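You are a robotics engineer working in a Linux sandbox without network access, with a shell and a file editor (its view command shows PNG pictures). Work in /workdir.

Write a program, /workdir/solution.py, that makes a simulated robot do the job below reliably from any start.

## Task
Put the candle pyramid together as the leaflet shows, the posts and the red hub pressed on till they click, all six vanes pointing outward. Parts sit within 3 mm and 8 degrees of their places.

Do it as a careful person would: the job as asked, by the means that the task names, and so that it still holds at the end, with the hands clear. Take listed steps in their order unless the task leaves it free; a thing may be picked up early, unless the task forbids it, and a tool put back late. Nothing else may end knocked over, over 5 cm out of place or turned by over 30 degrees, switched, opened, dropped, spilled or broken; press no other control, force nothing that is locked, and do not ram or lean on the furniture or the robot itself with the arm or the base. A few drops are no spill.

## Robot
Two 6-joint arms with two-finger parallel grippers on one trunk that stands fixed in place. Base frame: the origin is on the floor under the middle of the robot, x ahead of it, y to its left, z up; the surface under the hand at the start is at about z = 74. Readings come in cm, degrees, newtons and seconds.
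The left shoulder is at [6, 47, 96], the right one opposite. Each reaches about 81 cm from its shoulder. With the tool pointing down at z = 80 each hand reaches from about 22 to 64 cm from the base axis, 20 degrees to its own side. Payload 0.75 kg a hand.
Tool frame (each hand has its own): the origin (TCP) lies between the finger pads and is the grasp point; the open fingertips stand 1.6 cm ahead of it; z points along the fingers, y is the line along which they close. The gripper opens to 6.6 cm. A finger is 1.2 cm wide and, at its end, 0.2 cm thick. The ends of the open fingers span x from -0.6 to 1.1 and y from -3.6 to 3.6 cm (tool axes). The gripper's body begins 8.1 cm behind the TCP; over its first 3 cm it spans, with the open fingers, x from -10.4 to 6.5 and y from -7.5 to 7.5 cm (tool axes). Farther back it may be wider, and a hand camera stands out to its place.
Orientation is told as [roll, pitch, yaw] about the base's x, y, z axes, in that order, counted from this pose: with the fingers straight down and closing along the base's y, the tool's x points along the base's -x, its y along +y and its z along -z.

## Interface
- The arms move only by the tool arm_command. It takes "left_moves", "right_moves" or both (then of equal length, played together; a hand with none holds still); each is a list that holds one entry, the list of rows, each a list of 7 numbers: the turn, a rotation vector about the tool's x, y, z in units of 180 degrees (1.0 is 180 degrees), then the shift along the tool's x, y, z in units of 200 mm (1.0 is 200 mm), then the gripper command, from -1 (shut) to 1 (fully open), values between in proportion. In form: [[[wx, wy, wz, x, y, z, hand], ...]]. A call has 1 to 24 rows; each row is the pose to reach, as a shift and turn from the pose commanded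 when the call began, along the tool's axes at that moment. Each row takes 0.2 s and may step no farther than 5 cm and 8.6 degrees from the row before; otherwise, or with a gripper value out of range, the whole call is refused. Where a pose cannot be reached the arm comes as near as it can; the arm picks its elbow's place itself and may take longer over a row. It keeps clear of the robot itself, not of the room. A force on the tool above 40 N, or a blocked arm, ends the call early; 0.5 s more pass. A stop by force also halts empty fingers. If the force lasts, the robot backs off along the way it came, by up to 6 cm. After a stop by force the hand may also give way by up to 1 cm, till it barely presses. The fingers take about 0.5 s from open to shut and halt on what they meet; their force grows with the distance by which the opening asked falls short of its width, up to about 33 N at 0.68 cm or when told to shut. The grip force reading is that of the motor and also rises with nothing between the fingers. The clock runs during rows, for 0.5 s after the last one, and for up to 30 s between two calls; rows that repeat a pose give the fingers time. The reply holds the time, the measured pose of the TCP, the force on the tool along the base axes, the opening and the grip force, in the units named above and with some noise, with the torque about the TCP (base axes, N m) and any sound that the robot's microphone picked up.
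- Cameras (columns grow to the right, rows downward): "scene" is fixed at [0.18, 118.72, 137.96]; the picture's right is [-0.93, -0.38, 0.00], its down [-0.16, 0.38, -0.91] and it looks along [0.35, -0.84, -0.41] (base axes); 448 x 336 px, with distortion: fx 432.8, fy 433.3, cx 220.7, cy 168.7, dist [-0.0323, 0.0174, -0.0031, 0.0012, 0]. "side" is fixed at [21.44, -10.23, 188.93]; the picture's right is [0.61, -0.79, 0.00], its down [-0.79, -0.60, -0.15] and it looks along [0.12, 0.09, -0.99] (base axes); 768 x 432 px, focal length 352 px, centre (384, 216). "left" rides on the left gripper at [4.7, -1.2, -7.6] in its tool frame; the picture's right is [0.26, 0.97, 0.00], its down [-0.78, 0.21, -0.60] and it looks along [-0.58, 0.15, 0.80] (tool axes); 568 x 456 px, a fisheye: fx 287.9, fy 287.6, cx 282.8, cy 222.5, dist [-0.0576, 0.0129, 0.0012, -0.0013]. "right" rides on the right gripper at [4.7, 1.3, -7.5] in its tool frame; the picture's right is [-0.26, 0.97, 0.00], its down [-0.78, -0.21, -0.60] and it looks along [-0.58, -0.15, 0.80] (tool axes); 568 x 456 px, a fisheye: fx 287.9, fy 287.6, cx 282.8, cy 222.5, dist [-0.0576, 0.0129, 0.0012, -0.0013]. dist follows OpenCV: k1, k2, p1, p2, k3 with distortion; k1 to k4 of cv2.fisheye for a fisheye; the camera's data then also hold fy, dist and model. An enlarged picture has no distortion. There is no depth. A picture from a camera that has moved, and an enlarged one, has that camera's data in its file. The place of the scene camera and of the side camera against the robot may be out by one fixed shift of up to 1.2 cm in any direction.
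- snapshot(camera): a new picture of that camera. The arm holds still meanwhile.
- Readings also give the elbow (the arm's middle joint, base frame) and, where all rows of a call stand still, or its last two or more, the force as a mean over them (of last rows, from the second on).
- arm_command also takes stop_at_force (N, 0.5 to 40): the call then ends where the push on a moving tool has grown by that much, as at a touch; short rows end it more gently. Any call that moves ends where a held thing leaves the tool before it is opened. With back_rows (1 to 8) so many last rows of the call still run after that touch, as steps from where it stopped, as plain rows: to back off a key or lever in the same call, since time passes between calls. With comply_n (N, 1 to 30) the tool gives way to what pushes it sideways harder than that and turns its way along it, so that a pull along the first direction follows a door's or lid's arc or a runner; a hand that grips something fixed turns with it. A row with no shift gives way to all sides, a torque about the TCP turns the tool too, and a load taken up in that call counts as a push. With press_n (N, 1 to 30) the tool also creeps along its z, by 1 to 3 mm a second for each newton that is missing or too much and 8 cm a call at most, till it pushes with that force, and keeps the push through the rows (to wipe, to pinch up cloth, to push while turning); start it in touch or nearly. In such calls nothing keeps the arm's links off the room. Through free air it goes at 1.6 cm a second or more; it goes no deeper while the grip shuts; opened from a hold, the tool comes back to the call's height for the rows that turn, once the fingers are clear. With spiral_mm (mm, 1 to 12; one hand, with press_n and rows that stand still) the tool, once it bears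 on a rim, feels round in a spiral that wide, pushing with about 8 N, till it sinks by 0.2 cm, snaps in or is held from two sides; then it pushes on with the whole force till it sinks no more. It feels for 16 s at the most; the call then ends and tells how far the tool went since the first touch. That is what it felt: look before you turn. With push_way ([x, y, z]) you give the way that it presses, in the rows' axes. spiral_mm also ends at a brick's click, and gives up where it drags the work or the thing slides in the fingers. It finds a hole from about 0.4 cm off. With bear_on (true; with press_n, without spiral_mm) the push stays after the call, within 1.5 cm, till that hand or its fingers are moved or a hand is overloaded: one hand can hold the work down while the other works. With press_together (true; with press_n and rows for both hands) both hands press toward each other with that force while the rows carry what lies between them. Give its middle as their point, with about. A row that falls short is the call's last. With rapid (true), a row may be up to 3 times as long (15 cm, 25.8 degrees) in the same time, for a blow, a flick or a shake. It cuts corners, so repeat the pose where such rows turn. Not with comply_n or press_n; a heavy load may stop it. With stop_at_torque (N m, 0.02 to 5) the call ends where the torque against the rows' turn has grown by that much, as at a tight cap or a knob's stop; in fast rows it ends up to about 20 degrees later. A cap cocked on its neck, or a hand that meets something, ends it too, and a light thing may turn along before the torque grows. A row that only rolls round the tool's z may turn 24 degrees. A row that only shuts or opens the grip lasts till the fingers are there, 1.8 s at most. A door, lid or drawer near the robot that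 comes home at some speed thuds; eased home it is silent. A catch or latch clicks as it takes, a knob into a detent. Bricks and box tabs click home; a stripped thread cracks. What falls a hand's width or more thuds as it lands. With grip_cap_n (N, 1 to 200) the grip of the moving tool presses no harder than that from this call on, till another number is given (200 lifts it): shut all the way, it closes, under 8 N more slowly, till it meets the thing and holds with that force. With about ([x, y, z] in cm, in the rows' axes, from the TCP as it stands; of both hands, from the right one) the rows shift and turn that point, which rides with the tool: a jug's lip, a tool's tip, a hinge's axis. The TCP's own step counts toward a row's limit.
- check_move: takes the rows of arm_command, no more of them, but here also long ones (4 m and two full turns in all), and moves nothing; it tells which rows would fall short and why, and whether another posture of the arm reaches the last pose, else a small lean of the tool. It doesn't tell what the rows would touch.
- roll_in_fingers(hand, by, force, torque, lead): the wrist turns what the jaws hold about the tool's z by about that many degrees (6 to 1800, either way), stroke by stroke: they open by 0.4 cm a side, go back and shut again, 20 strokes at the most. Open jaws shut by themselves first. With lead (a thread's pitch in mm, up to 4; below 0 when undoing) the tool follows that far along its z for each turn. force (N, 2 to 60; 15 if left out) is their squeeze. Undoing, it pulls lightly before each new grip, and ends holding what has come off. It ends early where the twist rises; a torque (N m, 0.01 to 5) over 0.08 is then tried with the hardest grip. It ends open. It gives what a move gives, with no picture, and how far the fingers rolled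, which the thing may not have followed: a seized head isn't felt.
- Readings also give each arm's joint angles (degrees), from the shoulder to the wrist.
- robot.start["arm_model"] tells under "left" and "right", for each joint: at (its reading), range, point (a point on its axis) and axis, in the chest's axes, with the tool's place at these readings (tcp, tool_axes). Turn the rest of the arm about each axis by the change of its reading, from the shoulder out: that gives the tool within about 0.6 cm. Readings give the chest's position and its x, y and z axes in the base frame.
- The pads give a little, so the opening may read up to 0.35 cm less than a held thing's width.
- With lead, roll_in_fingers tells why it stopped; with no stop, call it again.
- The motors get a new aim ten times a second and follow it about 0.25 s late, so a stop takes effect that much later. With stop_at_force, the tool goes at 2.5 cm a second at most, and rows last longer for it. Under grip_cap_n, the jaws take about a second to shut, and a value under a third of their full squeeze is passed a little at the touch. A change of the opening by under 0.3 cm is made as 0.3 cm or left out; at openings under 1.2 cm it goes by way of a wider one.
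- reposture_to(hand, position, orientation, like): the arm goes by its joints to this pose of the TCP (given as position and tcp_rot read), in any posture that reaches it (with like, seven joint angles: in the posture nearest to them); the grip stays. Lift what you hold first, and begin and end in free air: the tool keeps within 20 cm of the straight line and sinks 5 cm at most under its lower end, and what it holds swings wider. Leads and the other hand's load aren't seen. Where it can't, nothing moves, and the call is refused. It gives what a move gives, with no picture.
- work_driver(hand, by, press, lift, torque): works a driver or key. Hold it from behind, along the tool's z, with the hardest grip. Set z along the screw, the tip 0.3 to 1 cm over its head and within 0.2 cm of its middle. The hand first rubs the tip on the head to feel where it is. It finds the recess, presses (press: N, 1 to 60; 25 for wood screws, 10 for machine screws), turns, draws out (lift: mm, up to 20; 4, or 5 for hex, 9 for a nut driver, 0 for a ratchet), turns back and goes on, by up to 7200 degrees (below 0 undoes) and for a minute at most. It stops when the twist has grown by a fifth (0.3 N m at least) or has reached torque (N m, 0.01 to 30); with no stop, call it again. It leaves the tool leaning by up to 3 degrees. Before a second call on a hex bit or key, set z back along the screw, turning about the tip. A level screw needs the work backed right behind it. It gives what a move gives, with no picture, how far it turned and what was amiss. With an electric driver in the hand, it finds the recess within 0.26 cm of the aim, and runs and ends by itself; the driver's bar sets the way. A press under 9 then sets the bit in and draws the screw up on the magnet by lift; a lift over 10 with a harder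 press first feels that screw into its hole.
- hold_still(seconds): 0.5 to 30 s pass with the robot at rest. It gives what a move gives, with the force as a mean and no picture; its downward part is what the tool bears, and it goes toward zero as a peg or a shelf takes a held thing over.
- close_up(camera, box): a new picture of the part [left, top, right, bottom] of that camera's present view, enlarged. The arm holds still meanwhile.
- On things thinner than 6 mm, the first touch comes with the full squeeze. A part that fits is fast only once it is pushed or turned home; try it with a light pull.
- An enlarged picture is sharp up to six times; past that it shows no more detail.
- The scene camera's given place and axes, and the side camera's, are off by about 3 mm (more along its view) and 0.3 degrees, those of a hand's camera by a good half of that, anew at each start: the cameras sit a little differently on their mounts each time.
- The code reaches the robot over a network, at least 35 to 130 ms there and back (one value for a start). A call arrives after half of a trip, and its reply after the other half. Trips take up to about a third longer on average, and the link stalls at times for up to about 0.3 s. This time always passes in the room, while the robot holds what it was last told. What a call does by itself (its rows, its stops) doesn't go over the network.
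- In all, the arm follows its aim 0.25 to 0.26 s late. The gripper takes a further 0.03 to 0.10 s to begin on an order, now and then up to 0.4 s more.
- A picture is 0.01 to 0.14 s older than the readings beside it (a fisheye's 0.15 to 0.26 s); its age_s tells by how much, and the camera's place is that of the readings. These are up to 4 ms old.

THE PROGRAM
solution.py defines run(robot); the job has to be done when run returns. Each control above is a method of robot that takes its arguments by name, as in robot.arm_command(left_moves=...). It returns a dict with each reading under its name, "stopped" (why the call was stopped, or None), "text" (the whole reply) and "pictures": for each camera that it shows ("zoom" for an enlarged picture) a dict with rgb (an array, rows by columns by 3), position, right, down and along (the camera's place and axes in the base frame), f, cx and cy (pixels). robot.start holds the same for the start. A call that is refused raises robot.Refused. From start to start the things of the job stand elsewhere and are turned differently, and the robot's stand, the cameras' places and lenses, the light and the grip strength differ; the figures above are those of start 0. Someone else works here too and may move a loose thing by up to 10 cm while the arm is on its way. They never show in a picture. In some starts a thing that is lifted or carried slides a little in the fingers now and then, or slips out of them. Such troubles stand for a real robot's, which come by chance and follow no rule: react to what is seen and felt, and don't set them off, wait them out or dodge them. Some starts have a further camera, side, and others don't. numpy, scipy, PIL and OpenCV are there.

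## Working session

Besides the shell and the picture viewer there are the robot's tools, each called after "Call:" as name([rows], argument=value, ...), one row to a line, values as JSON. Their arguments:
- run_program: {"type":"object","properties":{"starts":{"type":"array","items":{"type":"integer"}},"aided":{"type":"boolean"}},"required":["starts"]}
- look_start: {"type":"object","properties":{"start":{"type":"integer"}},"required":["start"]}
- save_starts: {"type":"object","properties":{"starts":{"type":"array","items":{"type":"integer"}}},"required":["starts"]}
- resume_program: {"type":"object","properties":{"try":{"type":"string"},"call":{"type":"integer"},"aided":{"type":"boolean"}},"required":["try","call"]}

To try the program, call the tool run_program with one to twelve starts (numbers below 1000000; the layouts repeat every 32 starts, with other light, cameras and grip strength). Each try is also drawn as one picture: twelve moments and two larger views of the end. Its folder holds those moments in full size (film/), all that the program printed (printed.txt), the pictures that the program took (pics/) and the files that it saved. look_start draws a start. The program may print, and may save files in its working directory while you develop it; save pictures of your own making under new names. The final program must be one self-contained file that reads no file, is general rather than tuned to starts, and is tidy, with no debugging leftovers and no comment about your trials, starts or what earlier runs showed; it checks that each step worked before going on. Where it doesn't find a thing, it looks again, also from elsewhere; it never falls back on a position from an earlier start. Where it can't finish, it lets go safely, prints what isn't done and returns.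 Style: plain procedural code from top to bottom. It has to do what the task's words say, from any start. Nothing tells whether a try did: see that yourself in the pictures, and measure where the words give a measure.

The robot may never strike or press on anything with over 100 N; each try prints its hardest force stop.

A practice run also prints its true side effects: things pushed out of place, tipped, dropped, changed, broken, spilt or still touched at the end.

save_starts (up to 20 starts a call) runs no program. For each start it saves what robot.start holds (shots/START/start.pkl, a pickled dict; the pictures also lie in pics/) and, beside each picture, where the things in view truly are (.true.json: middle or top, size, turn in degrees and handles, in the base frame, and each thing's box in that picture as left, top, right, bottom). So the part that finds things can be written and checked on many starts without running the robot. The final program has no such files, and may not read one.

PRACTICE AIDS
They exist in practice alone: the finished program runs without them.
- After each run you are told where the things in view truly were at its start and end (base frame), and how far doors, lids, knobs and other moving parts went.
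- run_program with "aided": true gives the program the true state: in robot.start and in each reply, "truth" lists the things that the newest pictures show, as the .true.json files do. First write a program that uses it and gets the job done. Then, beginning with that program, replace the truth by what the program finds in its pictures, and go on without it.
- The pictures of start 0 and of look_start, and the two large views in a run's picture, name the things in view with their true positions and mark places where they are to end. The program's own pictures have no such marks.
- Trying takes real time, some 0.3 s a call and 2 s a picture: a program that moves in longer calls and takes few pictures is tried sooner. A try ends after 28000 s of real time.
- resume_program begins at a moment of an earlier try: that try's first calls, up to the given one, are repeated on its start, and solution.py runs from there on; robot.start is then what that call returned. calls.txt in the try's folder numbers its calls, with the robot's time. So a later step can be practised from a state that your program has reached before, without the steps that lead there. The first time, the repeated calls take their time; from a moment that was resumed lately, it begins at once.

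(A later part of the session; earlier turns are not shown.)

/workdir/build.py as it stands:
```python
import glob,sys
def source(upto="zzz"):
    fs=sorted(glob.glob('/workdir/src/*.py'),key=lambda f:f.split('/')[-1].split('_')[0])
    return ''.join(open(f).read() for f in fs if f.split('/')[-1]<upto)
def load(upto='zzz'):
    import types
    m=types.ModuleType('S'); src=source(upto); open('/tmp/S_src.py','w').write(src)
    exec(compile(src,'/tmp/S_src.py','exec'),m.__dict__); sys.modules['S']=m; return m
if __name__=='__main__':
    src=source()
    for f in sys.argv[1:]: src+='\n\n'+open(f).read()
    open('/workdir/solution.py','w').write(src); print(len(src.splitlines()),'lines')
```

```bash
cd /workdir && cut -c1-150 runs/038_start33/log.txt
```

```text
[325 579s]   d1 fit crown l 0.75 n181 turn [ 0.6 -0.   0.1] shift [0.02 0.03 0.02] 0.1s
[325 579s] next_way == crown cost 0.0 place by 0 tilt 19 (0s)
[335 597s]   d3 seat crown 2 0.70/461 [ -6.  34. 736.] [ 0.4  0.9 -0. ]
[338 599s]   d5 seat crown 2 0.69/464 [  8.   5. 621.] [0.2 0.1 0. ]
[347 608s]   d7 seat crown 2 0.72/407 [ -7.  -6. 294.] [-0.5 -0.   0. ]
[348 610s]     step 1.85 0.06 0.03 [-0.7 -0.2  0.1]
[349 611s]     step 1.6 0.08 0.29 [-0.8 -0.4  0.1]
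[350 612s]     step 1.5 0.07 0.35 [-0.7 -0.3  0.1]
[351 614s]     step 1.5 0.11 0.25 [-0.5 -0.6 -0. ]
[352 615s]     step 1.5 0.07 0.09 [-0.5 -0.5 -0.2]
[353 616s]     step 1.2 0.11 0.03 [-0.6 -0.1 -0.1]
[354 616s]   d8 amiss crown 0.71/392 0.88/386 [-12.  -4.] h 112 lean 0.3
[357 621s]   d9 amiss crown 0.74/404 0.83/429 [-1.  1.] h 0 lean 0.2
[357 621s] sits_well crown True (2s)
[357 621s] place crown True open [3.48, 6.59] clicks 3 (61s)
[357 621s] next_way == hub cost 1.2 pick by 0 right tilt 24 w2.2/2.2 at [ 31. -21.] (0s)
[360 629s]   d10 fit hub r 0.80 n313 turn [-0.3  0.4  0.1] shift [ 0.07  0.02 -0.02] 0.1s
[362 631s]   d11 fit hub r 0.78 n507 turn [-0. -0. -0.] shift [0.   0.01 0.01] 0.0s
[365 635s]   settle [ 5. 13. -9.] [-2. -2.  7.] -> [ 3. 10. -8.] [-2. -2.  8.]
[366 637s]     shut 200 2.07 28.8
[367 639s] pick hub True open [3.48, 2.07] clicks 3 (24s)
[368 639s]   d12 fit hub r 0.82 n209 turn [ 0.2  0.3 -1.7] shift [-0.03  0.17  0.01] 0.0s
[368 639s] next_way == hub cost 0.7 place by 0 tilt 25 (0s)
[370 646s]     arm_command STOP=stopped in row 5 (right hand): the held thing left the tool; the commanded pose is now the measured one []
[370 646s] follow: stopped in row 5 (right hand): the held thing left the tool; the commanded pose is now the measured one [ -21.2   -24.99   50.92   
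[370 646s] go failed right [  26.16    9.59  103.15   27.09   75.52 -113.78] [47.36 34.58 52.23  1.8  68.24 -4.52]
[370 646s] place hub False open [3.48, 0.0] clicks 3 (9s)
[371 646s]   d13 fit hub r 0.05 n164 turn [-2.5 -1.6 -0.5] shift [-0.11  0.02  0.17] 0.3s
[382 668s]   d14 fit base r 0.75 n782 turn [-0.1 -0.1 -0. ] shift [-0.02  0.21 -0.08] 0.2s
[382 668s]   d15 fit turntable r 0.83 n467 turn [ 0.4 -0.4 -0.4] shift [-0.02  0.02 -0.07] 1.2s
[382 668s]   d16 fit tree r 0.78 n176 turn [ 0.4 -0.2 -0. ] shift [-0.04 -0.02 -0.07] 0.1s
[382 668s]   d17 fit tree r 0.73 n171 turn [ 1.9 -0.5  0. ] shift [ 0.01 -0.14 -0.06] 0.0s
[382 668s]   d18 fit tree r 0.41 n21 turn [ 0.1 -0.1  0. ] shift [-0.06 -0.03 -0.09] 0.0s
[382 668s]   d19 fit post r 0.65 n235 turn [ 0.4  0.4 -0. ] shift [ 0.01 -0.16  0.04] 0.1s
[382 668s]   d20 fit hub r 0.06 n647 turn [-0.7 -1.1  2.6] shift [ 0.17 -0.05  0.14] 0.1s
[382 668s]   d21 fit vane r 0.84 n375 turn [-0.2 -0.4  0.1] shift [ 0.08  0.01 -0.  ] 0.0s
[382 668s]   d22 fit vane r 0.86 n846 turn [-0.7 -0.9  0.1] shift [ 0.03  0.01 -0.03] 0.1s
[382 668s]   d23 fit vane r 0.85 n714 turn [0.4 0.3 0.3] shift [ 0.03  0.06 -0.04] 0.1s
[382 668s]   d24 fit vane r 0.80 n608 turn [ 0.9 -1.4 -0. ] shift [ 0.03  0.16 -0.11] 0.1s
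[382 668s]   d25 fit candle r 0.88 n239 turn [ 0.  0. -0.] shift [-0.01  0.01  0.07] 0.1s
[382 668s]   d26 fit candle r 0.86 n172 turn [ 0.   0.1 -0. ] shift [0.   0.   0.07] 0.0s
[382 668s]   d27 fit candle r 0.89 n198 turn [ 0.1  0.1 -0. ] shift [0.04 0.02 0.11] 0.0s
[382 668s] take_stock True views 4  (1s)
[382 668s] look_for_lost parts 25 (33s)
[382 668s] next_way == hub cost 2.1 pick by 0 right tilt 24 w2.2/2.2 at [ 34. -22.] (0s)
[384 674s]   d28 fit hub r 0.78 n324 turn [ 0.2 -0.   0.2] shift [ 0.07 -0.01  0.05] 0.1s
[386 675s]   d29 fit hub r 0.75 n554 turn [ 0.   0.1 -0. ] shift [-0.   -0.   -0.02] 0.1s
[387 677s]   settle [ 0.  2. -9.] [ 2. -2.  6.] -> [ 0.  2. -9.] [ 2. -2.  6.]
[388 679s]     shut 200 2.04 28.9
[389 681s]     arm_command STOP=stopped in row 9 (right hand): the held thing left the tool; the commanded pose is now the measured one []
[389 681s] follow: stopped in row 9 (right hand): the held thing left the tool; the commanded pose is now the measured one [ 0.07  0.21 -0.02  0.11  0
[389 681s] pick hub True open [3.48, 0.0] clicks 3 (18s)
[390 681s]   d30 fit hub r 0.07 n176 turn [-0.1  0.4  0.5] shift [-0.03  0.05 -0.01] 0.3s
[401 702s]   d31 fit tree r 0.75 n189 turn [-0.8  0.3 -0. ] shift [-0.06 -0.13 -0.02] 0.0s
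[401 702s]   d32 fit post r 0.73 n382 turn [-0.2  0.1 -0. ] shift [-0.04 -0.14  0.13] 0.1s
[401 702s]   d33 fit post r 0.69 n256 turn [ 0.4 -0.2  0. ] shift [-0.11 -0.14  0.15] 0.1s
[401 702s]   d34 fit hub r 0.11 n1296 turn [0.2 0.6 6.3] shift [-0.08  0.08 -0.25] 0.1s
[401 702s]   d35 fit vane r 0.77 n438 turn [-0.1 -0.1  0.1] shift [ 0.    0.   -0.02] 0.1s
[401 702s]   d36 fit vane r 0.84 n787 turn [ 0.3  0.3 -0.1] shift [ 0.01 -0.02  0.03] 0.1s
[401 702s]   d37 fit vane r 0.84 n787 turn [0.  0.9 0.1] shift [-0.   -0.03  0.03] 0.1s
[401 702s]   d38 fit vane r 0.81 n411 turn [-0.6  1.1 -0.4] shift [-0.04  0.09  0.08] 0.0s
[401 702s]   d39 fit candle r 0.85 n238 turn [-0.  -0.1 -0. ] shift [-0.01 -0.04  0.05] 0.0s
[401 702s]   d40 fit candle r 0.89 n100 turn [ 0.6 -0.9 -0. ] shift [ 0.08  0.08 -0.07] 0.0s
[401 702s]   d41 fit candle r 0.88 n234 turn [-0.1  0.1  0. ] shift [-0.   -0.03  0.06] 0.0s
[401 702s] take_stock True views 4  (1s)
[401 702s] look_for_lost parts 25 (31s)
[401 702s] next_way == hub cost 2.1 pick by 0 right tilt 24 w2.2/2.2 at [ 34. -22.] (0s)
[403 706s]   d42 fit hub r 0.82 n326 turn [  0.3  -0.  -29.7] shift [0.05 0.   0.01] 0.1s
[405 708s]   d43 fit hub r 0.81 n568 turn [ 0. -0. -0.] shift [ 0.01 -0.    0.01] 0.1s
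[406 710s]   settle [-7. -5. -5.] [-4. -3.  5.] -> [-7. -5. -5.] [-4. -3.  5.]
[407 712s]     shut 200 2.04 29.5
[408 714s] pick hub True open [3.48, 2.04] clicks 3 (18s)
[409 714s]   d44 fit hub r 0.85 n209 turn [0.1 0.1 1.1] shift [ 0.02  0.11 -0.04] 0.0s
[409 714s] next_way == hub cost 1.6 place by 0 tilt 25 (0s)
[413 724s]   d46 seat hub 2 0.71/460 [-13.  57. 345.] [-0.3  0.1 -0. ]
[416 726s]   d48 seat hub 2 0.72/448 [ 16. -20. 185.] [-0.3  0.5 -0. ]
[423 734s]   d49 amiss hub 0.74/415 0.77/291 [-1. -6.] h 51 lean 0.5
[426 738s]     push 5 [0. 0.] read [-8. -5. -7.] [ 0.  -0.1  0.3 -0.  -0.1  0. ] [ 4.9  5.7 10.2]
[427 738s]   d50 amiss hub 0.74/392 0.79/293 [-3. -6.] h 6 lean 0.3
[428 740s]     push 8 [3. 6.] read [-16. -15.  -8.] [-0.  -0.2  0.4  0.2  0.2 -0. ] [-1.2 -1.  10.3]
[429 740s]   d51 amiss hub 0.73/396 0.79/291 [-11. -11.] h 9 lean 0.2
[430 742s]     push 11 [14. 18.] read [-13. -14.  -9.] [-0.1 -0.1  0.3  0.2  0.3 -0.1] [ 3.4  3.2 14.7]
[431 742s]   d52 amiss hub 0.73/394 0.78/290 [ -8. -10.] h 8 lean 0.2
[432 744s]     push 14 [22. 27.] read [-9. -8. -8.] [-0.  -0.1  0.3  0.1  0.   0.1] [ 4.   4.  17.8]
[433 744s]   d53 amiss hub 0.74/393 0.79/291 [-5. -7.] h 5 lean 0.2
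[434 745s]     arm_command STOP=None ['heard: snap']
[434 745s]     push 17 [27. 34.] read [-15. -19. -19.] [ 0.  -0.2  0.5 -0.1  0.2  0.1] [-1.2 -2.5 17.8]
[435 748s]     push 0 [0. 0.] read [-5. -3.  3.] [ 0.   0.  -0.1  0.   0.3 -0.1] [-2.1 -2.  -1.9]
[437 753s] place hub 1 open [6.59, 3.44] clicks 4 (89s)
```

```bash
cd /workdir && tar czf /tmp/bak/src_0620.tgz src v/*.py && python3 build.py v/dev.py && cat v/sum.sh
```

```text
2633 lines
#!/bin/bash
# trouble lines of the logs
for f in "$@"; do echo "--- $f"; grep -v ' : \|heard: snap' $f/log.txt | grep 'False\|STOP=[^N]\|heard\|NOT SEEN\|failed\|NO WAY\|look_for\|set_down\|press_again\|inspect\|follow:' | cut -c1-${W:-170} | head -${N:-14}; done
```

Call:
run_program(starts=[16,17,18,19,20,21,22,23,24,25,26,27])

```text
start 16: the program ran to its end; ended at 1534 s after 857 calls; force stops 0; side effects: none; picture: runs/039_start16/film.png
truly, at the start (base frame, cm): pyramid base middle [49.9, 3.5, 75.9], turned 1.0 degrees; turntable middle [54.2, 28.7, 83.3], turned 64.0 degrees; fir tree middle [36.0, 39.0, 77.4], turned 168.0 degrees; candle middle [38.5, -26.3, 77.7], turned -90.0 degrees; fir tree middle [34.6, 32.3, 77.4], turned -171.0 degrees; candle middle [38.5, -31.8, 77.7], turned -90.0 degrees; fir tree middle [34.6, 11.0, 77.4], turned -142.0 degrees; candle middle [38.5, -37.3, 77.7], turned -90.0 degrees; three-armed crown middle [54.0, 43.9, 75.3], turned 165.0 degrees; vane middle [46.7, -30.1, 75.0], turned -67.0 degrees; vane middle [56.4, -14.8, 75.5], turned 91.0 degrees; vane middle [66.7, -11.5, 75.3], turned -99.0 degrees; vane middle [49.8, -44.0, 75.1], turned -128.0 degrees; vane middle [64.0, -28.4, 75.5], turned -84.0 degrees; vane middle [70.6, -41.9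, 75.3], turned 146.0 degrees; post middle [41.0, 41.7, 82.4], turned -90.0 degrees
truly, at the end (base frame, cm): pyramid base middle [50.1, 3.2, 75.9], turned 0.0 degrees; turntable middle [50.1, 3.2, 85.2], turned 85.0 degrees; fir tree middle [47.1, 1.9, 80.8], turned -116.0 degrees; candle middle [54.5, 10.8, 80.2], turned -50.0 degrees; fir tree middle [52.8, 1.3, 80.8], turned 7.0 degrees; candle middle [54.5, -4.4, 80.2], turned -179.0 degrees; fir tree middle [50.4, 6.5, 80.8], turned 3.0 degrees; candle middle [41.3, 3.2, 80.2], turned -90.0 degrees; three-armed crown middle [49.2, 4.7, 91.2], turned 120.0 degrees; vane middle [56.7, 0.5, 95.9], turned -22.0 degrees; vane middle [55.7, 7.6, 95.9], turned 38.0 degrees; vane middle [49.1, 10.3, 95.9], turned 98.0 degrees; vane middle [51.1, -3.9, 95.9], turned -82.0 degrees; vane middle [43.5, 5.9, 95.9], turned 158.0 degrees; vane middle [44.4, -1.2, 95.9], turned -142.0 degrees; post middle [46.5, 9.5, 83.3], turned -123.0 degrees
The pyramid is put together.

start 17: the program ran to its end; ended at 1641 s after 942 calls; force stops 0; side effects: none; picture: runs/039_start17/film.png
truly, at the start (base frame, cm): pyramid base middle [51.7, -1.8, 75.9], turned 0.0 degrees; turntable middle [49.1, 19.4, 83.8], turned -88.0 degrees; fir tree middle [29.3, 33.3, 77.4], turned -6.0 degrees; candle middle [33.5, -31.3, 77.7], turned -90.0 degrees; fir tree middle [35.8, -2.8, 77.4], turned 149.0 degrees; candle middle [33.5, -36.8, 77.7], turned -90.0 degrees; fir tree middle [72.0, 22.7, 77.4], turned -87.0 degrees; candle middle [33.5, -42.3, 77.7], turned -90.0 degrees; three-armed crown middle [58.4, 35.9, 75.3], turned 109.0 degrees; vane middle [73.9, -33.0, 75.1], turned 5.0 degrees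; vane middle [51.9, -19.3, 75.5], turned 66.0 degrees; vane middle [59.0, -23.2, 76.3], turned -90.0 degrees; vane middle [43.4, -39.5, 75.1], turned -29.0 degrees; vane middle [54.1, -34.1, 75.4], turned -76.0 degrees; vane middle [38.9, -49.0, 75.1], turned -142.0 degrees; post middle [36.0, 36.7, 82.4], turned -90.0 degrees
truly, at the end (base frame, cm): pyramid base middle [51.6, -1.9, 75.9], turned -1.0 degrees; turntable middle [51.6, -1.9, 85.2], turned 105.0 degrees; fir tree middle [49.2, -4.3, 80.8], turned 152.0 degrees; candle middle [42.8, -1.7, 80.2], turned 39.0 degrees; fir tree middle [54.7, -2.8, 80.8], turned 0.0 degrees; candle middle [55.8, -9.6, 80.2], turned 58.0 degrees; fir tree middle [50.7, 1.3, 80.8], turned 127.0 degrees; candle middle [56.1, 5.5, 80.2], turned -11.0 degrees; three-armed crown middle [53.3, -1.9, 91.2], turned -1.0 degrees; vane middle [48.0, -8.1, 95.9], turned -120.0 degrees; vane middle [44.4, -2.0, 95.9], turned -180.0 degrees; vane middle [55.1, 4.3, 95.9], turned 60.0 degrees; vane middle [55.2, -8.1, 95.9], turned -60.0 degrees; vane middle [48.0, 4.3, 95.9], turned 120.0 degrees; vane middle [58.7, -1.8, 95.9], turned 0.0 degrees; post middle [47.9, -8.1, 83.3], turned -86.0 degrees
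The pyramid is put together.

start 18: the program ran to its end; ended at 1744 s after 996 calls; force stops 1, the hardest at 40 N; side effects: none; picture: runs/039_start18/film.png
truly, at the start (base frame, cm): pyramid base middle [50.3, -1.3, 75.9], turned -9.0 degrees; turntable middle [55.0, 18.3, 84.2], turned -90.0 degrees; fir tree middle [31.2, -0.4, 77.4], turned -57.0 degrees; candle middle [33.5, -31.3, 77.7], turned -90.0 degrees; fir tree middle [30.3, -8.4, 77.4], turned -60.0 degrees; candle middle [33.5, -36.8, 77.7], turned -90.0 degrees; fir tree middle [46.1, 14.8, 77.4], turned -138.0 degrees; candle middle [33.5, -42.3, 77.7], turned -90.0 degrees; three-armed crown middle [70.8, 36.9, 75.3], turned 74.0 degrees; vane middle [45.0, -23.2, 76.3], turned -90.0 degrees; vane middle [52.8, -22.3, 75.3], turned 148.0 degrees; vane middle [65.8, -28.2, 75.1], turned -160.0 degrees; vane middle [40.4, -34.5, 75.3], turned 118.0 degrees; vane middle [51.6, -41.8, 75.1], turned -122.0 degrees; vane middle [71.1, -36.1, 75.1], turned 173.0 degrees; post middle [36.0, 36.7, 82.4], turned -90.0 degrees
truly, at the end (base frame, cm): pyramid base middle [49.9, -1.5, 75.9], turned -9.0 degrees; turntable middle [50.4, -1.5, 86.2], turned -7.0 degrees; fir tree middle [48.9, -4.1, 81.5], turned 68.0 degrees; candle middle [33.5, -31.3, 77.7], turned -90.0 degrees; fir tree middle [54.2, -1.8, 82.2], turned 39.0 degrees; candle middle [33.5, -36.8, 77.7], turned -90.0 degrees; fir tree middle [49.6, 1.6, 81.6], turned -174.0 degrees; candle middle [33.5, -42.3, 77.7], turned -90.0 degrees; three-armed crown middle [51.5, -1.8, 91.3], turned -9.0 degrees; vane middle [54.0, -6.6, 97.3], turned -44.0 degrees; vane middle [52.8, -22.3, 75.3], turned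 148.0 degrees; vane middle [42.2, -3.5, 95.8], turned -164.0 degrees; vane middle [47.2, -8.5, 96.4], turned -104.0 degrees; vane middle [43.9, 3.4, 96.1], turned 135.0 degrees; vane middle [71.1, -36.1, 75.1], turned 173.0 degrees; post middle [45.4, -7.1, 83.4], turned -172.0 degrees
stopped by request at 13 parts

start 19: the program ran to its end; ended at 1624 s after 932 calls; force stops 0; side effects: none; picture: runs/039_start19/film.png
truly, at the start (base frame, cm): pyramid base middle [44.1, -6.5, 75.9], turned -6.0 degrees; turntable middle [44.4, 14.7, 83.8], turned -9.0 degrees; fir tree middle [27.9, 3.1, 77.4], turned 140.0 degrees; candle middle [28.5, -36.3, 77.7], turned -90.0 degrees; fir tree middle [60.2, 15.6, 77.4], turned -26.0 degrees; candle middle [28.5, -41.8, 77.7], turned -90.0 degrees; fir tree middle [37.1, 27.5, 77.4], turned 60.0 degrees; candle middle [28.5, -47.3, 77.7], turned -90.0 degrees; three-armed crown middle [54.0, 31.1, 75.3], turned 104.0 degrees; vane middle [39.2, -40.2, 75.3], turned -73.0 degrees; vane middle [40.5, -53.5, 75.1], turned -116.0 degrees; vane middle [41.6, -24.5, 75.5], turned -136.0 degrees; vane middle [61.6, -40.5, 75.1], turned -51.0 degrees; vane middle [47.0, -42.7, 76.3], turned -90.0 degrees; vane middle [52.3, -29.2, 75.5], turned 73.0 degrees; post middle [31.0, 31.7, 82.4], turned -90.0 degrees
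truly, at the end (base frame, cm): pyramid base middle [44.1, -6.4, 75.9], turned -7.0 degrees; turntable middle [44.1, -6.4, 85.2], turned -22.0 degrees; fir tree middle [41.5, -8.4, 80.8], turned -110.0 degrees; candle middle [35.4, -5.4, 80.2], turned 54.0 degrees; fir tree middle [43.6, -3.2, 80.8], turned -124.0 degrees; candle middle [47.5, -14.5, 80.2], turned -157.0 degrees; fir tree middle [47.1, -7.6, 80.8], turned 86.0 degrees; candle middle [49.4, 0.6, 80.2], turned -61.0 degrees; three-armed crown middle [43.4, -4.8, 91.2], turned 113.0 degrees; vane middle [37.0, -5.6, 95.9], turned 173.0 degrees; vane middle [48.3, -0.6, 95.9], turned 53.0 degrees; vane middle [46.9, -12.9, 95.9], turned -67.0 degrees; vane middle [41.2, 0.2, 95.9], turned 113.0 degrees; vane middle [39.8, -12.1, 95.9], turned -127.0 degrees; vane middle [51.2, -7.2, 95.9], turned -7.0 degrees; post middle [39.7, -12.1, 83.3], turned -83.0 degrees
The pyramid is put together.

start 20: the program ran to its end; ended at 1478 s after 855 calls; force stops 0; side effects: none; picture: runs/039_start20/film.png
truly, at the start (base frame, cm): pyramid base middle [52.0, 2.7, 75.9], turned 0.0 degrees; turntable middle [56.5, 22.2, 83.8], turned -25.0 degrees; fir tree middle [32.3, 36.4, 77.4], turned -118.0 degrees; candle middle [38.5, -26.3, 77.7], turned -90.0 degrees; fir tree middle [35.7, 43.1, 77.4], turned -161.0 degrees; candle middle [38.5, -31.8, 77.7], turned -90.0 degrees; fir tree middle [37.8, 5.6, 77.4], turned -90.0 degrees; candle middle [38.5, -37.3, 77.7], turned -90.0 degrees; three-armed crown middle [69.1, 40.1, 75.3], turned 92.0 degrees; vane middle [50.0, -18.2, 76.3], turned -90.0 degrees; vane middle [57.0, -18.2, 76.3], turned -90.0 degrees; vane middle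 [47.3, -33.4, 75.1], turned -159.0 degrees; vane middle [53.9, -44.3, 75.1], turned -100.0 degrees; vane middle [73.2, -31.6, 75.1], turned -57.0 degrees; vane middle [70.9, -40.9, 75.1], turned 2.0 degrees; post middle [41.0, 41.7, 82.4], turned -90.0 degrees
truly, at the end (base frame, cm): pyramid base middle [51.9, 2.7, 75.9], turned -1.0 degrees; turntable middle [51.9, 2.7, 85.2], turned -9.0 degrees; fir tree middle [55.2, 2.2, 80.8], turned 77.0 degrees; fir tree middle [50.8, 5.8, 80.8], turned 170.0 degrees; candle middle [56.5, 10.3, 80.2], turned 9.0 degrees; fir tree middle [49.9, 0.1, 80.8], turned -86.0 degrees; candle middle [43.1, 2.8, 80.2], turned -71.0 degrees; three-armed crown middle [53.7, 2.7, 91.2], turned -1.0 degrees; vane middle [59.0, 1.4, 95.9], turned -10.0 degrees; vane middle [56.5, 8.2, 95.9], turned 50.0 degrees; vane middle [54.3, -4.0, 95.9], turned -70.0 degrees; vane middle [47.3, -2.8, 95.9], turned -130.0 degrees; vane middle [44.9, 4.0, 95.9], turned 170.0 degrees; vane middle [49.5, 9.4, 95.9], turned 110.0 degrees; post middle [59.1, 2.7, 83.3], turned -145.0 degrees; post middle [48.4, 9.0, 83.3], turned -98.0 degrees
The pyramid is put together.

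start 21: the program ran to its end; ended at 1593 s after 879 calls; force stops 0; side effects: none; picture: runs/039_start21/film.png
truly, at the start (base frame, cm): pyramid base middle [47.0, -2.3, 75.9], turned 0.0 degrees; turntable middle [58.6, 16.9, 83.8], turned 162.0 degrees; fir tree middle [47.1, 17.8, 77.4], turned -44.0 degrees; candle middle [33.5, -31.3, 77.7], turned -90.0 degrees; fir tree middle [31.8, -4.6, 77.4], turned -68.0 degrees; candle middle [33.5, -36.8, 77.7], turned -90.0 degrees; fir tree middle [43.6, 33.2, 77.4], turned 77.0 degrees; candle middle [33.5, -42.3, 77.7], turned -90.0 degrees; three-armed crown middle [57.5, 33.9, 75.3], turned 9.0 degrees; vane middle [45.0, -23.2, 76.3], turned -90.0 degrees; vane middle [63.9, -1.4, 75.1], turned 91.0 degrees; vane middle [57.1, -26.5, 75.2], turned 4.0 degrees; vane middle [65.8, -42.0, 75.1], turned -37.0 degrees; vane middle [39.2, -40.1, 75.1], turned -114.0 degrees; vane middle [48.8, -34.9, 75.5], turned 26.0 degrees; post middle [36.0, 36.7, 82.4], turned -90.0 degrees
truly, at the end (base frame, cm): pyramid base middle [48.8, -2.9, 75.9], turned 5.0 degrees; turntable middle [48.8, -2.9, 85.2], turned -160.0 degrees; fir tree middle [49.4, 0.3, 80.8], turned 33.0 degrees; candle middle [33.5, -31.3, 77.7], turned -90.0 degrees; fir tree middle [51.3, -5.1, 80.8], turned -25.0 degrees; candle middle [33.5, -36.8, 77.7], turned -90.0 degrees; fir tree middle [45.7, -4.1, 80.8], turned -151.0 degrees; candle middle [33.5, -42.3, 77.7], turned -90.0 degrees; three-armed crown middle [50.5, -2.7, 91.2], turned 5.0 degrees; vane middle [54.2, -7.7, 95.9], turned -42.0 degrees; vane middle [63.9, -1.4, 75.1], turned 91.0 degrees; vane middle [42.0, -5.2, 95.9], turned -162.0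 degrees; vane middle [47.4, -9.9, 95.9], turned -102.0 degrees; vane middle [43.5, 1.9, 95.9], turned 138.0 degrees; vane middle [55.6, -0.7, 95.9], turned 18.0 degrees; post middle [56.0, -2.3, 83.3], turned -121.0 degrees
Not done: 1 x vane, 3 x candle, 1 x click

start 22: the program ran to its end; ended at 1765 s after 927 calls; force stops 0; side effects: none; picture: runs/039_start22/film.png
truly, at the start (base frame, cm): pyramid base middle [42.4, -7.5, 75.9], turned 7.0 degrees; turntable middle [55.0, 13.2, 84.2], turned -90.0 degrees; fir tree middle [25.7, -15.8, 77.4], turned 1.0 degrees; candle middle [33.5, -36.3, 77.7], turned -90.0 degrees; fir tree middle [30.0, 22.2, 77.4], turned 122.0 degrees; candle middle [33.5, -41.8, 77.7], turned -90.0 degrees; fir tree middle [41.0, 8.6, 77.4], turned -143.0 degrees; candle middle [33.5, -47.3, 77.7], turned -90.0 degrees; three-armed crown middle [55.8, 29.8, 75.3], turned -95.0 degrees; vane middle [45.0, -28.2, 76.3], turned -90.0 degrees; vane middle [52.0, -28.2, 76.3], turned -90.0 degrees; vane middle [59.0, -28.2, 76.3], turned -90.0 degrees; vane middle [43.7, -46.6, 75.1], turned 30.0 degrees; vane middle [77.6, -39.2, 75.1], turned 100.0 degrees; vane middle [58.7, -41.6, 75.5], turned 75.0 degrees; post middle [36.0, 31.7, 82.4], turned -90.0 degrees
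truly, at the end (base frame, cm): pyramid base middle [42.5, -7.6, 75.9], turned 7.0 degrees; turntable middle [42.4, -7.6, 85.2], turned -175.0 degrees; fir tree middle [39.2, -7.9, 80.8], turned 34.0 degrees; candle middle [33.7, -8.7, 80.2], turned 57.0 degrees; fir tree middle [44.3, -10.3, 80.8], turned -121.0 degrees; candle middle [47.8, -14.6, 80.2], turned 48.0 degrees; fir tree middle [43.8, -4.6, 80.8], turned 52.0 degrees; candle middle [43.6, -26.5, 74.7], turned -109.0 degrees; three-armed crown middle [41.9, -9.1, 91.2], turned -112.0 degrees; vane middle [38.3, -1.8, 95.9], turned 126.0 degrees; vane middle [35.3, -8.3, 95.9], turned -174.0 degrees; vane middle [39.5, -14.1, 95.9], turned -114.0 degrees; vane middle [45.4, -1.1, 95.9], turned 66.0 degrees; vane middle [46.6, -13.4, 95.9], turned -54.0 degrees; vane middle [49.5, -6.9, 95.9], turned 6.0 degrees; post middle [49.6, -6.7, 83.3], turned -95.0 degrees
stopped by request at 17 parts

start 23: the program ran to its end; ended at 1888 s after 1021 calls; force stops 0; side effects: none; picture: runs/039_start23/film.png
truly, at the start (base frame, cm): pyramid base middle [54.0, -2.9, 75.9], turned 1.0 degrees; turntable middle [55.7, 17.2, 83.3], turned 127.0 degrees; fir tree middle [38.7, 13.8, 77.4], turned 125.0 degrees; candle middle [38.5, -31.3, 77.7], turned -90.0 degrees; fir tree middle [36.6, 4.1, 77.4], turned 7.0 degrees; candle middle [38.5, -36.8, 77.7], turned -90.0 degrees; fir tree middle [70.2, 22.6, 77.4], turned -71.0 degrees; candle middle [38.5, -42.3, 77.7], turned -90.0 degrees; three-armed crown middle [67.0, 37.9, 75.3], turned 157.0 degrees; vane middle [47.3, -21.4, 75.0], turned -29.0 degrees; vane middle [44.0, -30.3, 75.3], turned 92.0 degrees; vane middle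 [61.3, -16.8, 75.2], turned -23.0 degrees; vane middle [52.1, -37.8, 75.6], turned 43.0 degrees; vane middle [40.5, -49.5, 70.7], turned -159.0 degrees; vane middle [67.2, -34.7, 75.3], turned -174.0 degrees; post middle [41.0, 36.7, 82.4], turned -90.0 degrees
truly, at the end (base frame, cm): pyramid base middle [54.1, -2.8, 75.9], turned 1.0 degrees; turntable middle [54.1, -2.8, 85.2], turned 156.0 degrees; fir tree middle [51.1, -1.5, 80.8], turned 132.0 degrees; candle middle [38.5, -31.3, 77.7], turned -90.0 degrees; fir tree middle [54.4, -6.0, 80.8], turned 44.0 degrees; candle middle [38.5, -36.8, 77.7], turned -90.0 degrees; fir tree middle [56.7, -0.9, 80.8], turned -165.0 degrees; candle middle [38.5, -42.3, 77.7], turned -90.0 degrees; three-armed crown middle [53.2, -1.3, 91.2], turned 121.0 degrees; vane middle [61.2, -3.6, 95.9], turned -7.0 degrees; vane middle [51.3, 3.8, 95.9], turned 113.0 degrees; vane middle [49.8, -8.5, 95.9], turned -127.0 degrees; vane middle [47.0, -1.9, 95.9], turned 173.0 degrees; vane middle [40.5, -49.5, 70.7], turned -159.0 degrees; vane middle [58.4, 2.9, 95.9], turned 53.0 degrees; post middle [50.4, 3.4, 83.3], turned -88.0 degrees
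stopped by request at 13 parts

start 24: the program ran to its end; ended at 1593 s after 857 calls; force stops 0; side effects: none; picture: runs/039_start24/film.png
truly, at the start (base frame, cm): pyramid base middle [42.0, -2.3, 75.9], turned 0.0 degrees; turntable middle [50.0, 18.3, 84.2], turned -90.0 degrees; fir tree middle [40.5, 25.4, 77.4], turned -147.0 degrees; candle middle [28.5, -31.3, 77.7], turned -90.0 degrees; fir tree middle [39.9, 12.0, 77.4], turned -175.0 degrees; candle middle [28.5, -36.8, 77.7], turned -90.0 degrees; fir tree middle [42.6, 37.0, 77.4], turned 16.0 degrees; candle middle [28.5, -42.3, 77.7], turned -90.0 degrees; three-armed crown middle [59.0, 36.4, 75.3], turned 37.0 degrees; vane middle [57.4, -36.6, 75.3], turned 151.0 degrees; vane middle [47.0, -23.2, 76.3], turned -90.0 degrees; vane middle [45.8, -42.8, 75.1], turned -68.0 degrees; vane middle [55.2, -20.6, 75.4], turned -91.0 degrees; vane middle [35.5, -42.0, 75.1], turned 137.0 degrees; vane middle [25.2, -8.8, 75.1], turned 99.0 degrees; post middle [31.0, 36.7, 82.4], turned -90.0 degrees
truly, at the end (base frame, cm): pyramid base middle [42.3, -1.1, 75.9], turned 6.0 degrees; turntable middle [42.3, -1.1, 85.2], turned 4.0 degrees; fir tree middle [45.6, -0.9, 80.8], turned 121.0 degrees; candle middle [33.5, -2.0, 80.2], turned 155.0 degrees; fir tree middle [40.4, 1.7, 80.8], turned 10.0 degrees; candle middle [45.8, 7.0, 80.2], turned -113.0 degrees; fir tree middle [40.8, -4.0, 80.8], turned 169.0 degrees; candle middle [47.5, -8.2, 80.2], turned -165.0 degrees; three-armed crown middle [44.1, -0.9, 91.2], turned 6.0 degrees; vane middle [40.1, 5.7, 95.9], turned 108.0 degrees; vane middle [49.3, -2.5, 95.9], turned -12.0 degrees; vane middle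 [37.6, -6.4, 95.9], turned -132.0 degrees; vane middle [47.0, 4.3, 95.9], turned 48.0 degrees; vane middle [44.6, -7.9, 95.9], turned -72.0 degrees; vane middle [35.3, 0.4, 95.9], turned 168.0 degrees; post middle [39.4, -7.6, 83.4], turned -145.0 degrees
Not done: 1 x click

start 25: the program ran to its end; ended at 1703 s after 927 calls; force stops 0; side effects: pyramid tree1 is still touched; pyramid post2 is still touched; picture: runs/039_start25/film.png
truly, at the start (base frame, cm): pyramid base middle [50.4, 2.2, 75.9], turned 1.0 degrees; turntable middle [55.0, 23.2, 84.2], turned -90.0 degrees; fir tree middle [28.0, 5.8, 77.4], turned 176.0 degrees; candle middle [33.5, -26.3, 77.7], turned -90.0 degrees; fir tree middle [34.3, 3.3, 77.4], turned -95.0 degrees; candle middle [33.5, -31.8, 77.7], turned -90.0 degrees; fir tree middle [28.1, 38.7, 77.4], turned -14.0 degrees; candle middle [33.5, -37.3, 77.7], turned -90.0 degrees; three-armed crown middle [50.5, 39.3, 75.3], turned -17.0 degrees; vane middle [49.2, -17.8, 75.6], turned 95.0 degrees; vane middle [76.2, -28.1, 75.3], turned 58.0 degrees; vane middle [59.6, -17.6, 75.5], turned 66.0 degrees; vane middle [45.0, -32.7, 76.3], turned -90.0 degrees; vane middle [54.4, -28.8, 75.4], turned -97.0 degrees; vane middle [53.9, -40.5, 75.1], turned 155.0 degrees; post middle [36.0, 41.7, 82.4], turned -90.0 degrees
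truly, at the end (base frame, cm): pyramid base middle [50.5, 2.2, 75.9], turned 1.0 degrees; turntable middle [50.4, 2.2, 85.2], turned 114.0 degrees; fir tree middle [53.7, 1.9, 80.8], turned 85.0 degrees; candle middle [33.5, -26.3, 77.7], turned -90.0 degrees; fir tree middle [49.1, 5.1, 84.6], turned 73.0 degrees; candle middle [33.5, -31.8, 77.7], turned -90.0 degrees; fir tree middle [48.5, -0.4, 80.8], turned -149.0 degrees; candle middle [33.5, -37.3, 77.7], turned -90.0 degrees; three-armed crown middle [49.6, 0.7, 91.2], turned -119.0 degrees; vane middle [44.7, 6.5, 95.9], turned 143.0 degrees; vane middle [57.7, -1.5, 77.5], turned 25.0 degrees; vane middle [43.9, -0.6, 95.9], turned -157.0 degrees; vane middle [57.0, 5.1, 95.9], turned 23.0 degrees; vane middle [51.2, 9.3, 95.9], turned 84.0 degrees; vane middle [56.2, -2.0, 95.9], turned -37.0 degrees; post middle [57.7, 2.4, 83.3], turned -132.0 degrees
The left hand found no room to lay down the tree
Not done: 3 x tree, 2 x vane, 3 x candle

start 26: the program ran to its end; ended at 1671 s after 926 calls; force stops 0; side effects: none; picture: runs/039_start26/film.png
truly, at the start (base frame, cm): pyramid base middle [53.6, 3.1, 75.9], turned 4.0 degrees; turntable middle [60.0, 23.3, 84.2], turned -90.0 degrees; fir tree middle [34.9, 7.7, 77.4], turned -48.0 degrees; candle middle [38.5, -26.3, 77.7], turned -90.0 degrees; fir tree middle [34.8, -4.3, 77.4], turned -136.0 degrees; candle middle [38.5, -31.8, 77.7], turned -90.0 degrees; fir tree middle [37.5, 13.9, 77.4], turned -80.0 degrees; candle middle [38.5, -37.3, 77.7], turned -90.0 degrees; three-armed crown middle [55.6, 38.1, 75.3], turned 80.0 degrees; vane middle [71.5, -24.7, 75.1], turned -69.0 degrees; vane middle [60.7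, -19.7, 75.3], turned -19.0 degrees; vane middle [48.8, -16.1, 75.2], turned -58.0 degrees; vane middle [57.8, -37.2, 75.1], turned 151.0 degrees; vane middle [45.8, -39.9, 75.3], turned -123.0 degrees; vane middle [49.3, -24.1, 75.1], turned 177.0 degrees; post middle [41.0, 41.7, 82.4], turned -90.0 degrees
truly, at the end (base frame, cm): pyramid base middle [53.5, 3.1, 75.9], turned 2.0 degrees; turntable middle [53.5, 3.1, 85.2], turned 70.0 degrees; fir tree middle [54.6, 6.1, 80.8], turned 149.0 degrees; candle middle [44.7, 2.7, 80.2], turned 14.0 degrees; fir tree middle [50.3, 2.4, 80.8], turned 31.0 degrees; candle middle [58.3, -4.3, 80.2], turned 31.0 degrees; fir tree middle [55.6, 0.6, 80.8], turned 96.0 degrees; candle middle [57.6, 10.8, 80.2], turned 7.0 degrees; three-armed crown middle [55.2, 3.1, 91.2], turned 3.0 degrees; vane middle [46.8, 5.5, 95.9], turned 160.0 degrees; vane middle [48.0, -1.5, 95.9], turned -140.0 degrees; vane middle [52.3, 10.1, 95.9], turned 100.0 degrees; vane middle [59.0, 7.6, 95.9], turned 40.0 degrees; vane middle [60.2, 0.6, 95.9], turned -20.0 degrees; vane middle [54.7, -4.0, 95.9], turned -80.0 degrees; post middle [50.2, -3.3, 83.3], turned -88.0 degrees
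Not done: 1 x click

start 27: the program ran to its end; ended at 1649 s after 936 calls; force stops 0; side effects: none; picture: runs/039_start27/film.png
truly, at the start (base frame, cm): pyramid base middle [46.2, -3.1, 75.9], turned -2.0 degrees; turntable middle [48.3, 18.2, 83.8], turned 102.0 degrees; fir tree middle [32.4, 11.9, 77.4], turned -123.0 degrees; candle middle [33.5, -31.3, 77.7], turned -90.0 degrees; fir tree middle [62.2, 21.0, 77.4], turned 125.0 degrees; candle middle [33.5, -36.8, 77.7], turned -90.0 degrees; fir tree middle [42.8, 35.8, 77.4], turned -170.0 degrees; candle middle [33.5, -42.3, 77.7], turned -90.0 degrees; three-armed crown middle [59.9, 35.8, 75.3], turned 67.0 degrees; vane middle [45.0, -23.2, 76.3], turned -90.0 degrees; vane middle [59.2, -21.3, 75.3], turned 163.0 degrees; vane middle [44.0, -35.1, 75.3], turned -94.0 degrees; vane middle [64.6, -34.4, 75.1], turned -94.0 degrees; vane middle [51.9, -45.5, 75.1], turned 15.0 degrees; vane middle [56.3, -37.5, 74.8], turned -22.0 degrees; post middle [36.0, 36.7, 82.4], turned -90.0 degrees
truly, at the end (base frame, cm): pyramid base middle [46.2, -3.0, 75.9], turned -2.0 degrees; turntable middle [46.2, -3.0, 85.2], turned -38.0 degrees; fir tree middle [46.7, 0.3, 80.8], turned 72.0 degrees; candle middle [37.4, -2.6, 80.2], turned 38.0 degrees; fir tree middle [43.1, -4.2, 80.8], turned 173.0 degrees; candle middle [50.9, 4.5, 80.2], turned -12.0 degrees; fir tree middle [48.8, -5.0, 80.8], turned 114.0 degrees; candle middle [50.3, -10.7, 80.2], turned -172.0 degrees; three-armed crown middle [48.0, -3.0, 91.2], turned -2.0 degrees; vane middle [50.6, 2.6, 95.9], turned 51.0 degrees; vane middle [41.7, -8.6, 95.9], turned -129.0 degrees; vane middle [43.6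, 3.7, 95.9], turned 111.0 degrees; vane middle [53.3, -4.1, 95.9], turned -9.0 degrees; vane middle [48.8, -9.6, 95.9], turned -69.0 degrees; vane middle [39.1, -1.9, 95.9], turned 171.0 degrees; post middle [42.3, -9.1, 83.3], turned -104.0 degrees
The pyramid is put together.
```

```bash
cd /workdir; N=22 W=150 v/sum.sh runs/039_start{18,21,22,23}
```

```text
--- runs/039_start18
[326 532s]     arm_command STOP=stopped in row 5 (left hand): the held thing left the tool; the commanded pose is now the measured one []
[358 593s] press_again missing 0 (37s)
[577 949s]     arm_command STOP=None ['heard: pop']
[617 1004s] sits_well vane False (10s)
[617 1004s] place vane False open [6.6, 6.6] clicks 3 (95s)
[633 1031s]     arm_command STOP=None ['heard: pop']
[635 1035s] press_again missing 1 (58s)
[654 1066s] press_again missing 1 (69s)
[654 1066s] press_again missing 1 (0s)
[686 1111s] press_again missing 1 (110s)
[788 1288s]     arm_command STOP=stopped in row 9 (right hand): the held thing left the tool; the commanded pose is now the measured one []
[788 1288s] follow: stopped in row 9 (right hand): the held thing left the tool; the commanded pose is now the measured one [ 15.13 -14.13  24.85 -56.
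[792 1298s] swing hub 90 False (69s)
[796 1308s] swing hub 60 False (17s)
[810 1326s]   d196 amiss NOT SEEN turntable 
[815 1346s] sits_well turntable False (29s)
[815 1346s] take_stock False views 4 leaf wide wide wide long long turn tree? tree? tree hub? vane? vane vane? vane vane? vane? cand cand cand (5s)
[849 1408s] take_stock False views 16 leaf wide wide wide long long turn tree? tree? tree? hub? vane vane vane? vane vane? vane? cand cand cand (10s)
[893 1497s] take_stock False views 36 leaf wide wide wide long long turn tree? tree? tree? hub? vane vane vane? vane vane? vane? cand cand cand (10s)
[893 1497s] look_for_lost parts 18 (392s)
[895 1523s] follow: fell short [ 0.91 -1.6  -1.81 -1.98  1.02 -0.63]
[895 1523s] go failed right [ 66.08  37.84  81.35 -92.29  60.85 -62.6 ] [ 65.18  39.43  83.16 -90.31  59.83 -61.97]
--- runs/039_start21
[529 912s]     arm_command STOP=None ['heard: pop']
[548 945s] press_again missing 0 (42s)
[719 1250s] next_way == vane NO WAY (0s)
[729 1272s] look_for_lost parts 25 (46s)
[729 1272s] next_way == vane NO WAY (0s)
[737 1291s] look_for_lost parts 25 (43s)
[737 1291s] next_way == vane NO WAY (0s)
[740 1301s]     arm_command STOP=None ['heard: pop']
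[749 1314s] look_for_lost parts 25 (49s)
[749 1314s] press_again missing 1 (0s)
[768 1349s] press_again missing 1 (88s)
[768 1349s] press_again missing 1 (0s)
[768 1349s] next_way == vane NO WAY (0s)
[781 1370s] look_for_lost parts 25 (38s)
[781 1370s] next_way == vane NO WAY (0s)
[789 1390s] look_for_lost parts 25 (35s)
[789 1390s] next_way == vane NO WAY (0s)
[797 1411s] look_for_lost parts 25 (45s)
[797 1411s] next_way == vane NO WAY (0s)
[808 1432s] look_for_lost parts 25 (43s)
[808 1432s] next_way == vane NO WAY (1s)
[818 1453s] look_for_lost parts 25 (42s)
--- runs/039_start22
[115 217s] pick tree False open [1.76, 1.69] clicks 0 (31s)
[126 244s] look_for_lost parts 25 (40s)
[732 1316s] next_way == candle NO WAY (4s)
[739 1334s] set_down True (29s)
[751 1361s]   d201 amiss NOT SEEN vane 
[753 1370s]   d202 amiss NOT SEEN vane 0.24/269 0.41/160
[755 1376s]   d203 amiss NOT SEEN vane 0.59/287 0.20/182
[755 1376s] sits_well vane False (25s)
[755 1376s] take_stock False views 4 leaf wide wide wide long long vane? cand (4s)
[782 1430s] take_stock False views 16 leaf wide wide wide long long vane? cand (4s)
[826 1532s] take_stock False views 36 leaf wide wide wide long long vane? cand (6s)
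[826 1532s] look_for_lost parts 24 (437s)
[874 1643s] take_stock False views 20 leaf wide wide wide long long cand (7s)
[874 1643s] look_for_lost parts 24 (234s)
[927 1765s] take_stock False views 20 leaf wide wide wide long long cand (6s)
[927 1765s] look_for_lost parts 24 (231s)
--- runs/039_start23
[74 132s] take_stock False views 34 leaf wide wide wide wide wide turn tree tree tree post post post crow hub vane vane vane vane vane cand cand cand 
[133 255s] take_stock False views 58 leaf wide wide wide wide wide turn tree tree tree post post post crow hub vane vane vane vane vane cand cand cand
[190 374s] take_stock False views 82 leaf wide wide wide wide wide turn tree tree tree post post post crow hub vane vane vane vane vane cand cand cand
[708 1269s] swing hub 60 False (53s)
[745 1346s] place vane False open [1.08, 6.61] clicks 4 (24s)
[807 1463s]     arm_command STOP=None ['heard: pop']
[808 1466s]     arm_command STOP=stopped in row 11 (right hand): the held thing left the tool; the commanded pose is now the measured one []
[808 1466s] follow: stopped in row 11 (right hand): the held thing left the tool; the commanded pose is now the measured one [ -5.73  -6.21  10.88  23
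[812 1471s] swing hub -60 False (56s)
[830 1504s] press_again missing 1 (94s)
[830 1504s] press_again missing 1 (0s)
[844 1529s] press_again missing 0 (65s)
[852 1548s]     arm_command STOP=None ['heard: pop']
[856 1557s] press_again missing 1 (0s)
[904 1648s] next_way == vane NO WAY (0s)
[910 1666s] set_down True (31s)
[919 1682s] take_stock False views 4 leaf wide wide wide long long vane cand cand cand (2s)
[961 1761s]   d205 amiss NOT SEEN vane 
[963 1775s]   d206 amiss NOT SEEN vane 0.59/284 0.11/150
[965 1780s]   d207 amiss NOT SEEN vane 0.42/322 0.19/183
[965 1780s] sits_well vane False (26s)
[965 1780s] take_stock False views 24 leaf wide wide wide long long vane vane? cand cand cand (8s)
```

```bash
cd /workdir && N=22 W=150 v/sum.sh runs/039_start{24,25,26,16,17,19,20,27}
```

```text
--- runs/039_start24
[142 256s] pick tree False open [3.6, 6.61] clicks 0 (22s)
[152 276s] look_for_lost parts 25 (30s)
[556 962s]     arm_command STOP=stopped in row 5 (right hand): the held thing left the tool; the commanded pose is now the measured one []
[556 962s] follow: stopped in row 5 (right hand): the held thing left the tool; the commanded pose is now the measured one [  8.3    0.64  -0.97 -24.0
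[560 967s] swing hub 60 False (65s)
[567 994s]     arm_command STOP=stopped in row 14 (right hand): the held thing left the tool; the commanded pose is now the measured one ['heard: pop'
[567 994s] follow: stopped in row 14 (right hand): the held thing left the tool; the commanded pose is now the measured one [ 1.24 -1.84  3.12 -5.23 -
[571 1000s] swing hub 60 False (60s)
[588 1028s] press_again missing 0 (54s)
[642 1142s]     arm_command STOP=stopped in row 16 (right hand): the held thing left the tool; the commanded pose is now the measured one ['heard: pop
[642 1142s] follow: stopped in row 16 (right hand): the held thing left the tool; the commanded pose is now the measured one [  7.88  -2.03   3.51 -28
[646 1146s] swing hub 90 False (89s)
[646 1146s] press_again missing 1 (0s)
[666 1184s] press_again missing 1 (107s)
[666 1184s] press_again missing 1 (0s)
[856 1575s] inspect True (98s)
--- runs/039_start25
[769 1368s]     arm_command STOP=stopped in row 19 (right hand): the held thing left the tool; the commanded pose is now the measured one ['heard: thu
[769 1368s] follow: stopped in row 19 (right hand): the held thing left the tool; the commanded pose is now the measured one [-14.49  -9.29 -17.6  -10
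[769 1368s] go failed right [49.4  32.2  40.04 -8.69 77.3  17.85] [63.89 41.49 57.64  1.6  54.41 -0.3 ]
[769 1368s] hand_over vane False open [2.48, 0.0] clicks 4 (20s)
[784 1389s]   d201 amiss NOT SEEN vane 
[786 1398s]   d202 amiss NOT SEEN vane 0.48/299 0.14/154
[788 1405s]   d203 amiss NOT SEEN vane 0.57/282 0.15/159
[788 1405s] sits_well vane False (25s)
[788 1405s] take_stock False views 4 leaf wide wide wide long long vane? vane? cand cand cand (4s)
[820 1472s]   d222 amiss NOT SEEN turntable 
[827 1500s]   d224 amiss NOT SEEN tree 
[829 1503s]   d225 amiss NOT SEEN tree 0.35/444 0.24/106
[834 1511s] sits_well tree False (28s)
[834 1511s]   d226 amiss NOT SEEN tree 
[838 1516s]   d228 amiss NOT SEEN tree 0.38/406 0.19/114
[838 1516s] sits_well tree False (15s)
[838 1516s]   d228 amiss NOT SEEN tree 
[840 1519s] take_stock False views 16 leaf wide wide wide long long tree tree vane vane? cand cand cand (14s)
[884 1605s]   d248 amiss NOT SEEN turntable 
[886 1617s]   d249 amiss NOT SEEN tree 
[888 1622s]   d250 amiss NOT SEEN tree 0.37/328 0.23/117
[890 1624s] sits_well tree False (16s)
--- runs/039_start26
[386 664s] next_way == vane NO WAY (1s)
[392 678s] set_down True (19s)
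[404 701s] look_for_lost parts 25 (35s)
[630 1124s]     arm_command STOP=stopped in row 7 (left hand): the held thing left the tool; the commanded pose is now the measured one ['heard: pop']
[630 1124s] follow: stopped in row 7 (left hand): the held thing left the tool; the commanded pose is now the measured one [-10.26   1.77  -2.94  48.6
[634 1130s] swing hub -60 False (60s)
[634 1130s] press_again missing 1 (0s)
[654 1164s] press_again missing 1 (101s)
[666 1186s]     arm_command STOP=None ['heard: pop']
[668 1190s] press_again missing 1 (73s)
[668 1190s] press_again missing 1 (0s)
[925 1652s] inspect True (95s)
--- runs/039_start16
[615 1093s] hand_over vane False open [3.21, 0.09] clicks 4 (28s)
[854 1515s] inspect True (97s)
--- runs/039_start17
[73 117s] take_stock False views 34 leaf wide wide wide long long turn tree tree tree post post crow hub vane vane vane vane vane vane cand cand cand 
[592 1001s]     arm_command STOP=None ['heard: pop']
[596 1010s] press_again missing 1 (0s)
[611 1042s] press_again missing 0 (56s)
[941 1624s] inspect True (87s)
--- runs/039_start19
[112 224s]     arm_command STOP=stopped in row 8 (right hand): the held thing left the tool; the commanded pose is now the measured one []
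[112 224s] follow: stopped in row 8 (right hand): the held thing left the tool; the commanded pose is now the measured one [ 0.03  0.23  0.18  0.15 -0
[126 251s] look_for_lost parts 25 (38s)
[629 1098s]     arm_command STOP=stopped in row 10 (right hand): the held thing left the tool; the commanded pose is now the measured one ['heard: pop
[629 1098s] follow: stopped in row 10 (right hand): the held thing left the tool; the commanded pose is now the measured one [ 0.1   0.15 -0.45 -0.17 
[633 1104s] swing hub -30 False (58s)
[647 1127s] press_again missing 0 (57s)
[786 1346s] place candle False open [6.55, 1.18] clicks 4 (174s)
[931 1606s] inspect True (89s)
--- runs/039_start20
[854 1459s] inspect True (96s)
--- runs/039_start27
[713 1235s]     arm_command STOP=stopped in row 6 (right hand): the held thing left the tool; the commanded pose is now the measured one []
[713 1235s] follow: stopped in row 6 (right hand): the held thing left the tool; the commanded pose is now the measured one [ 19.53 -15.79  28.26 -60.
[717 1240s] swing hub 120 False (71s)
[935 1629s] inspect True (92s)
```

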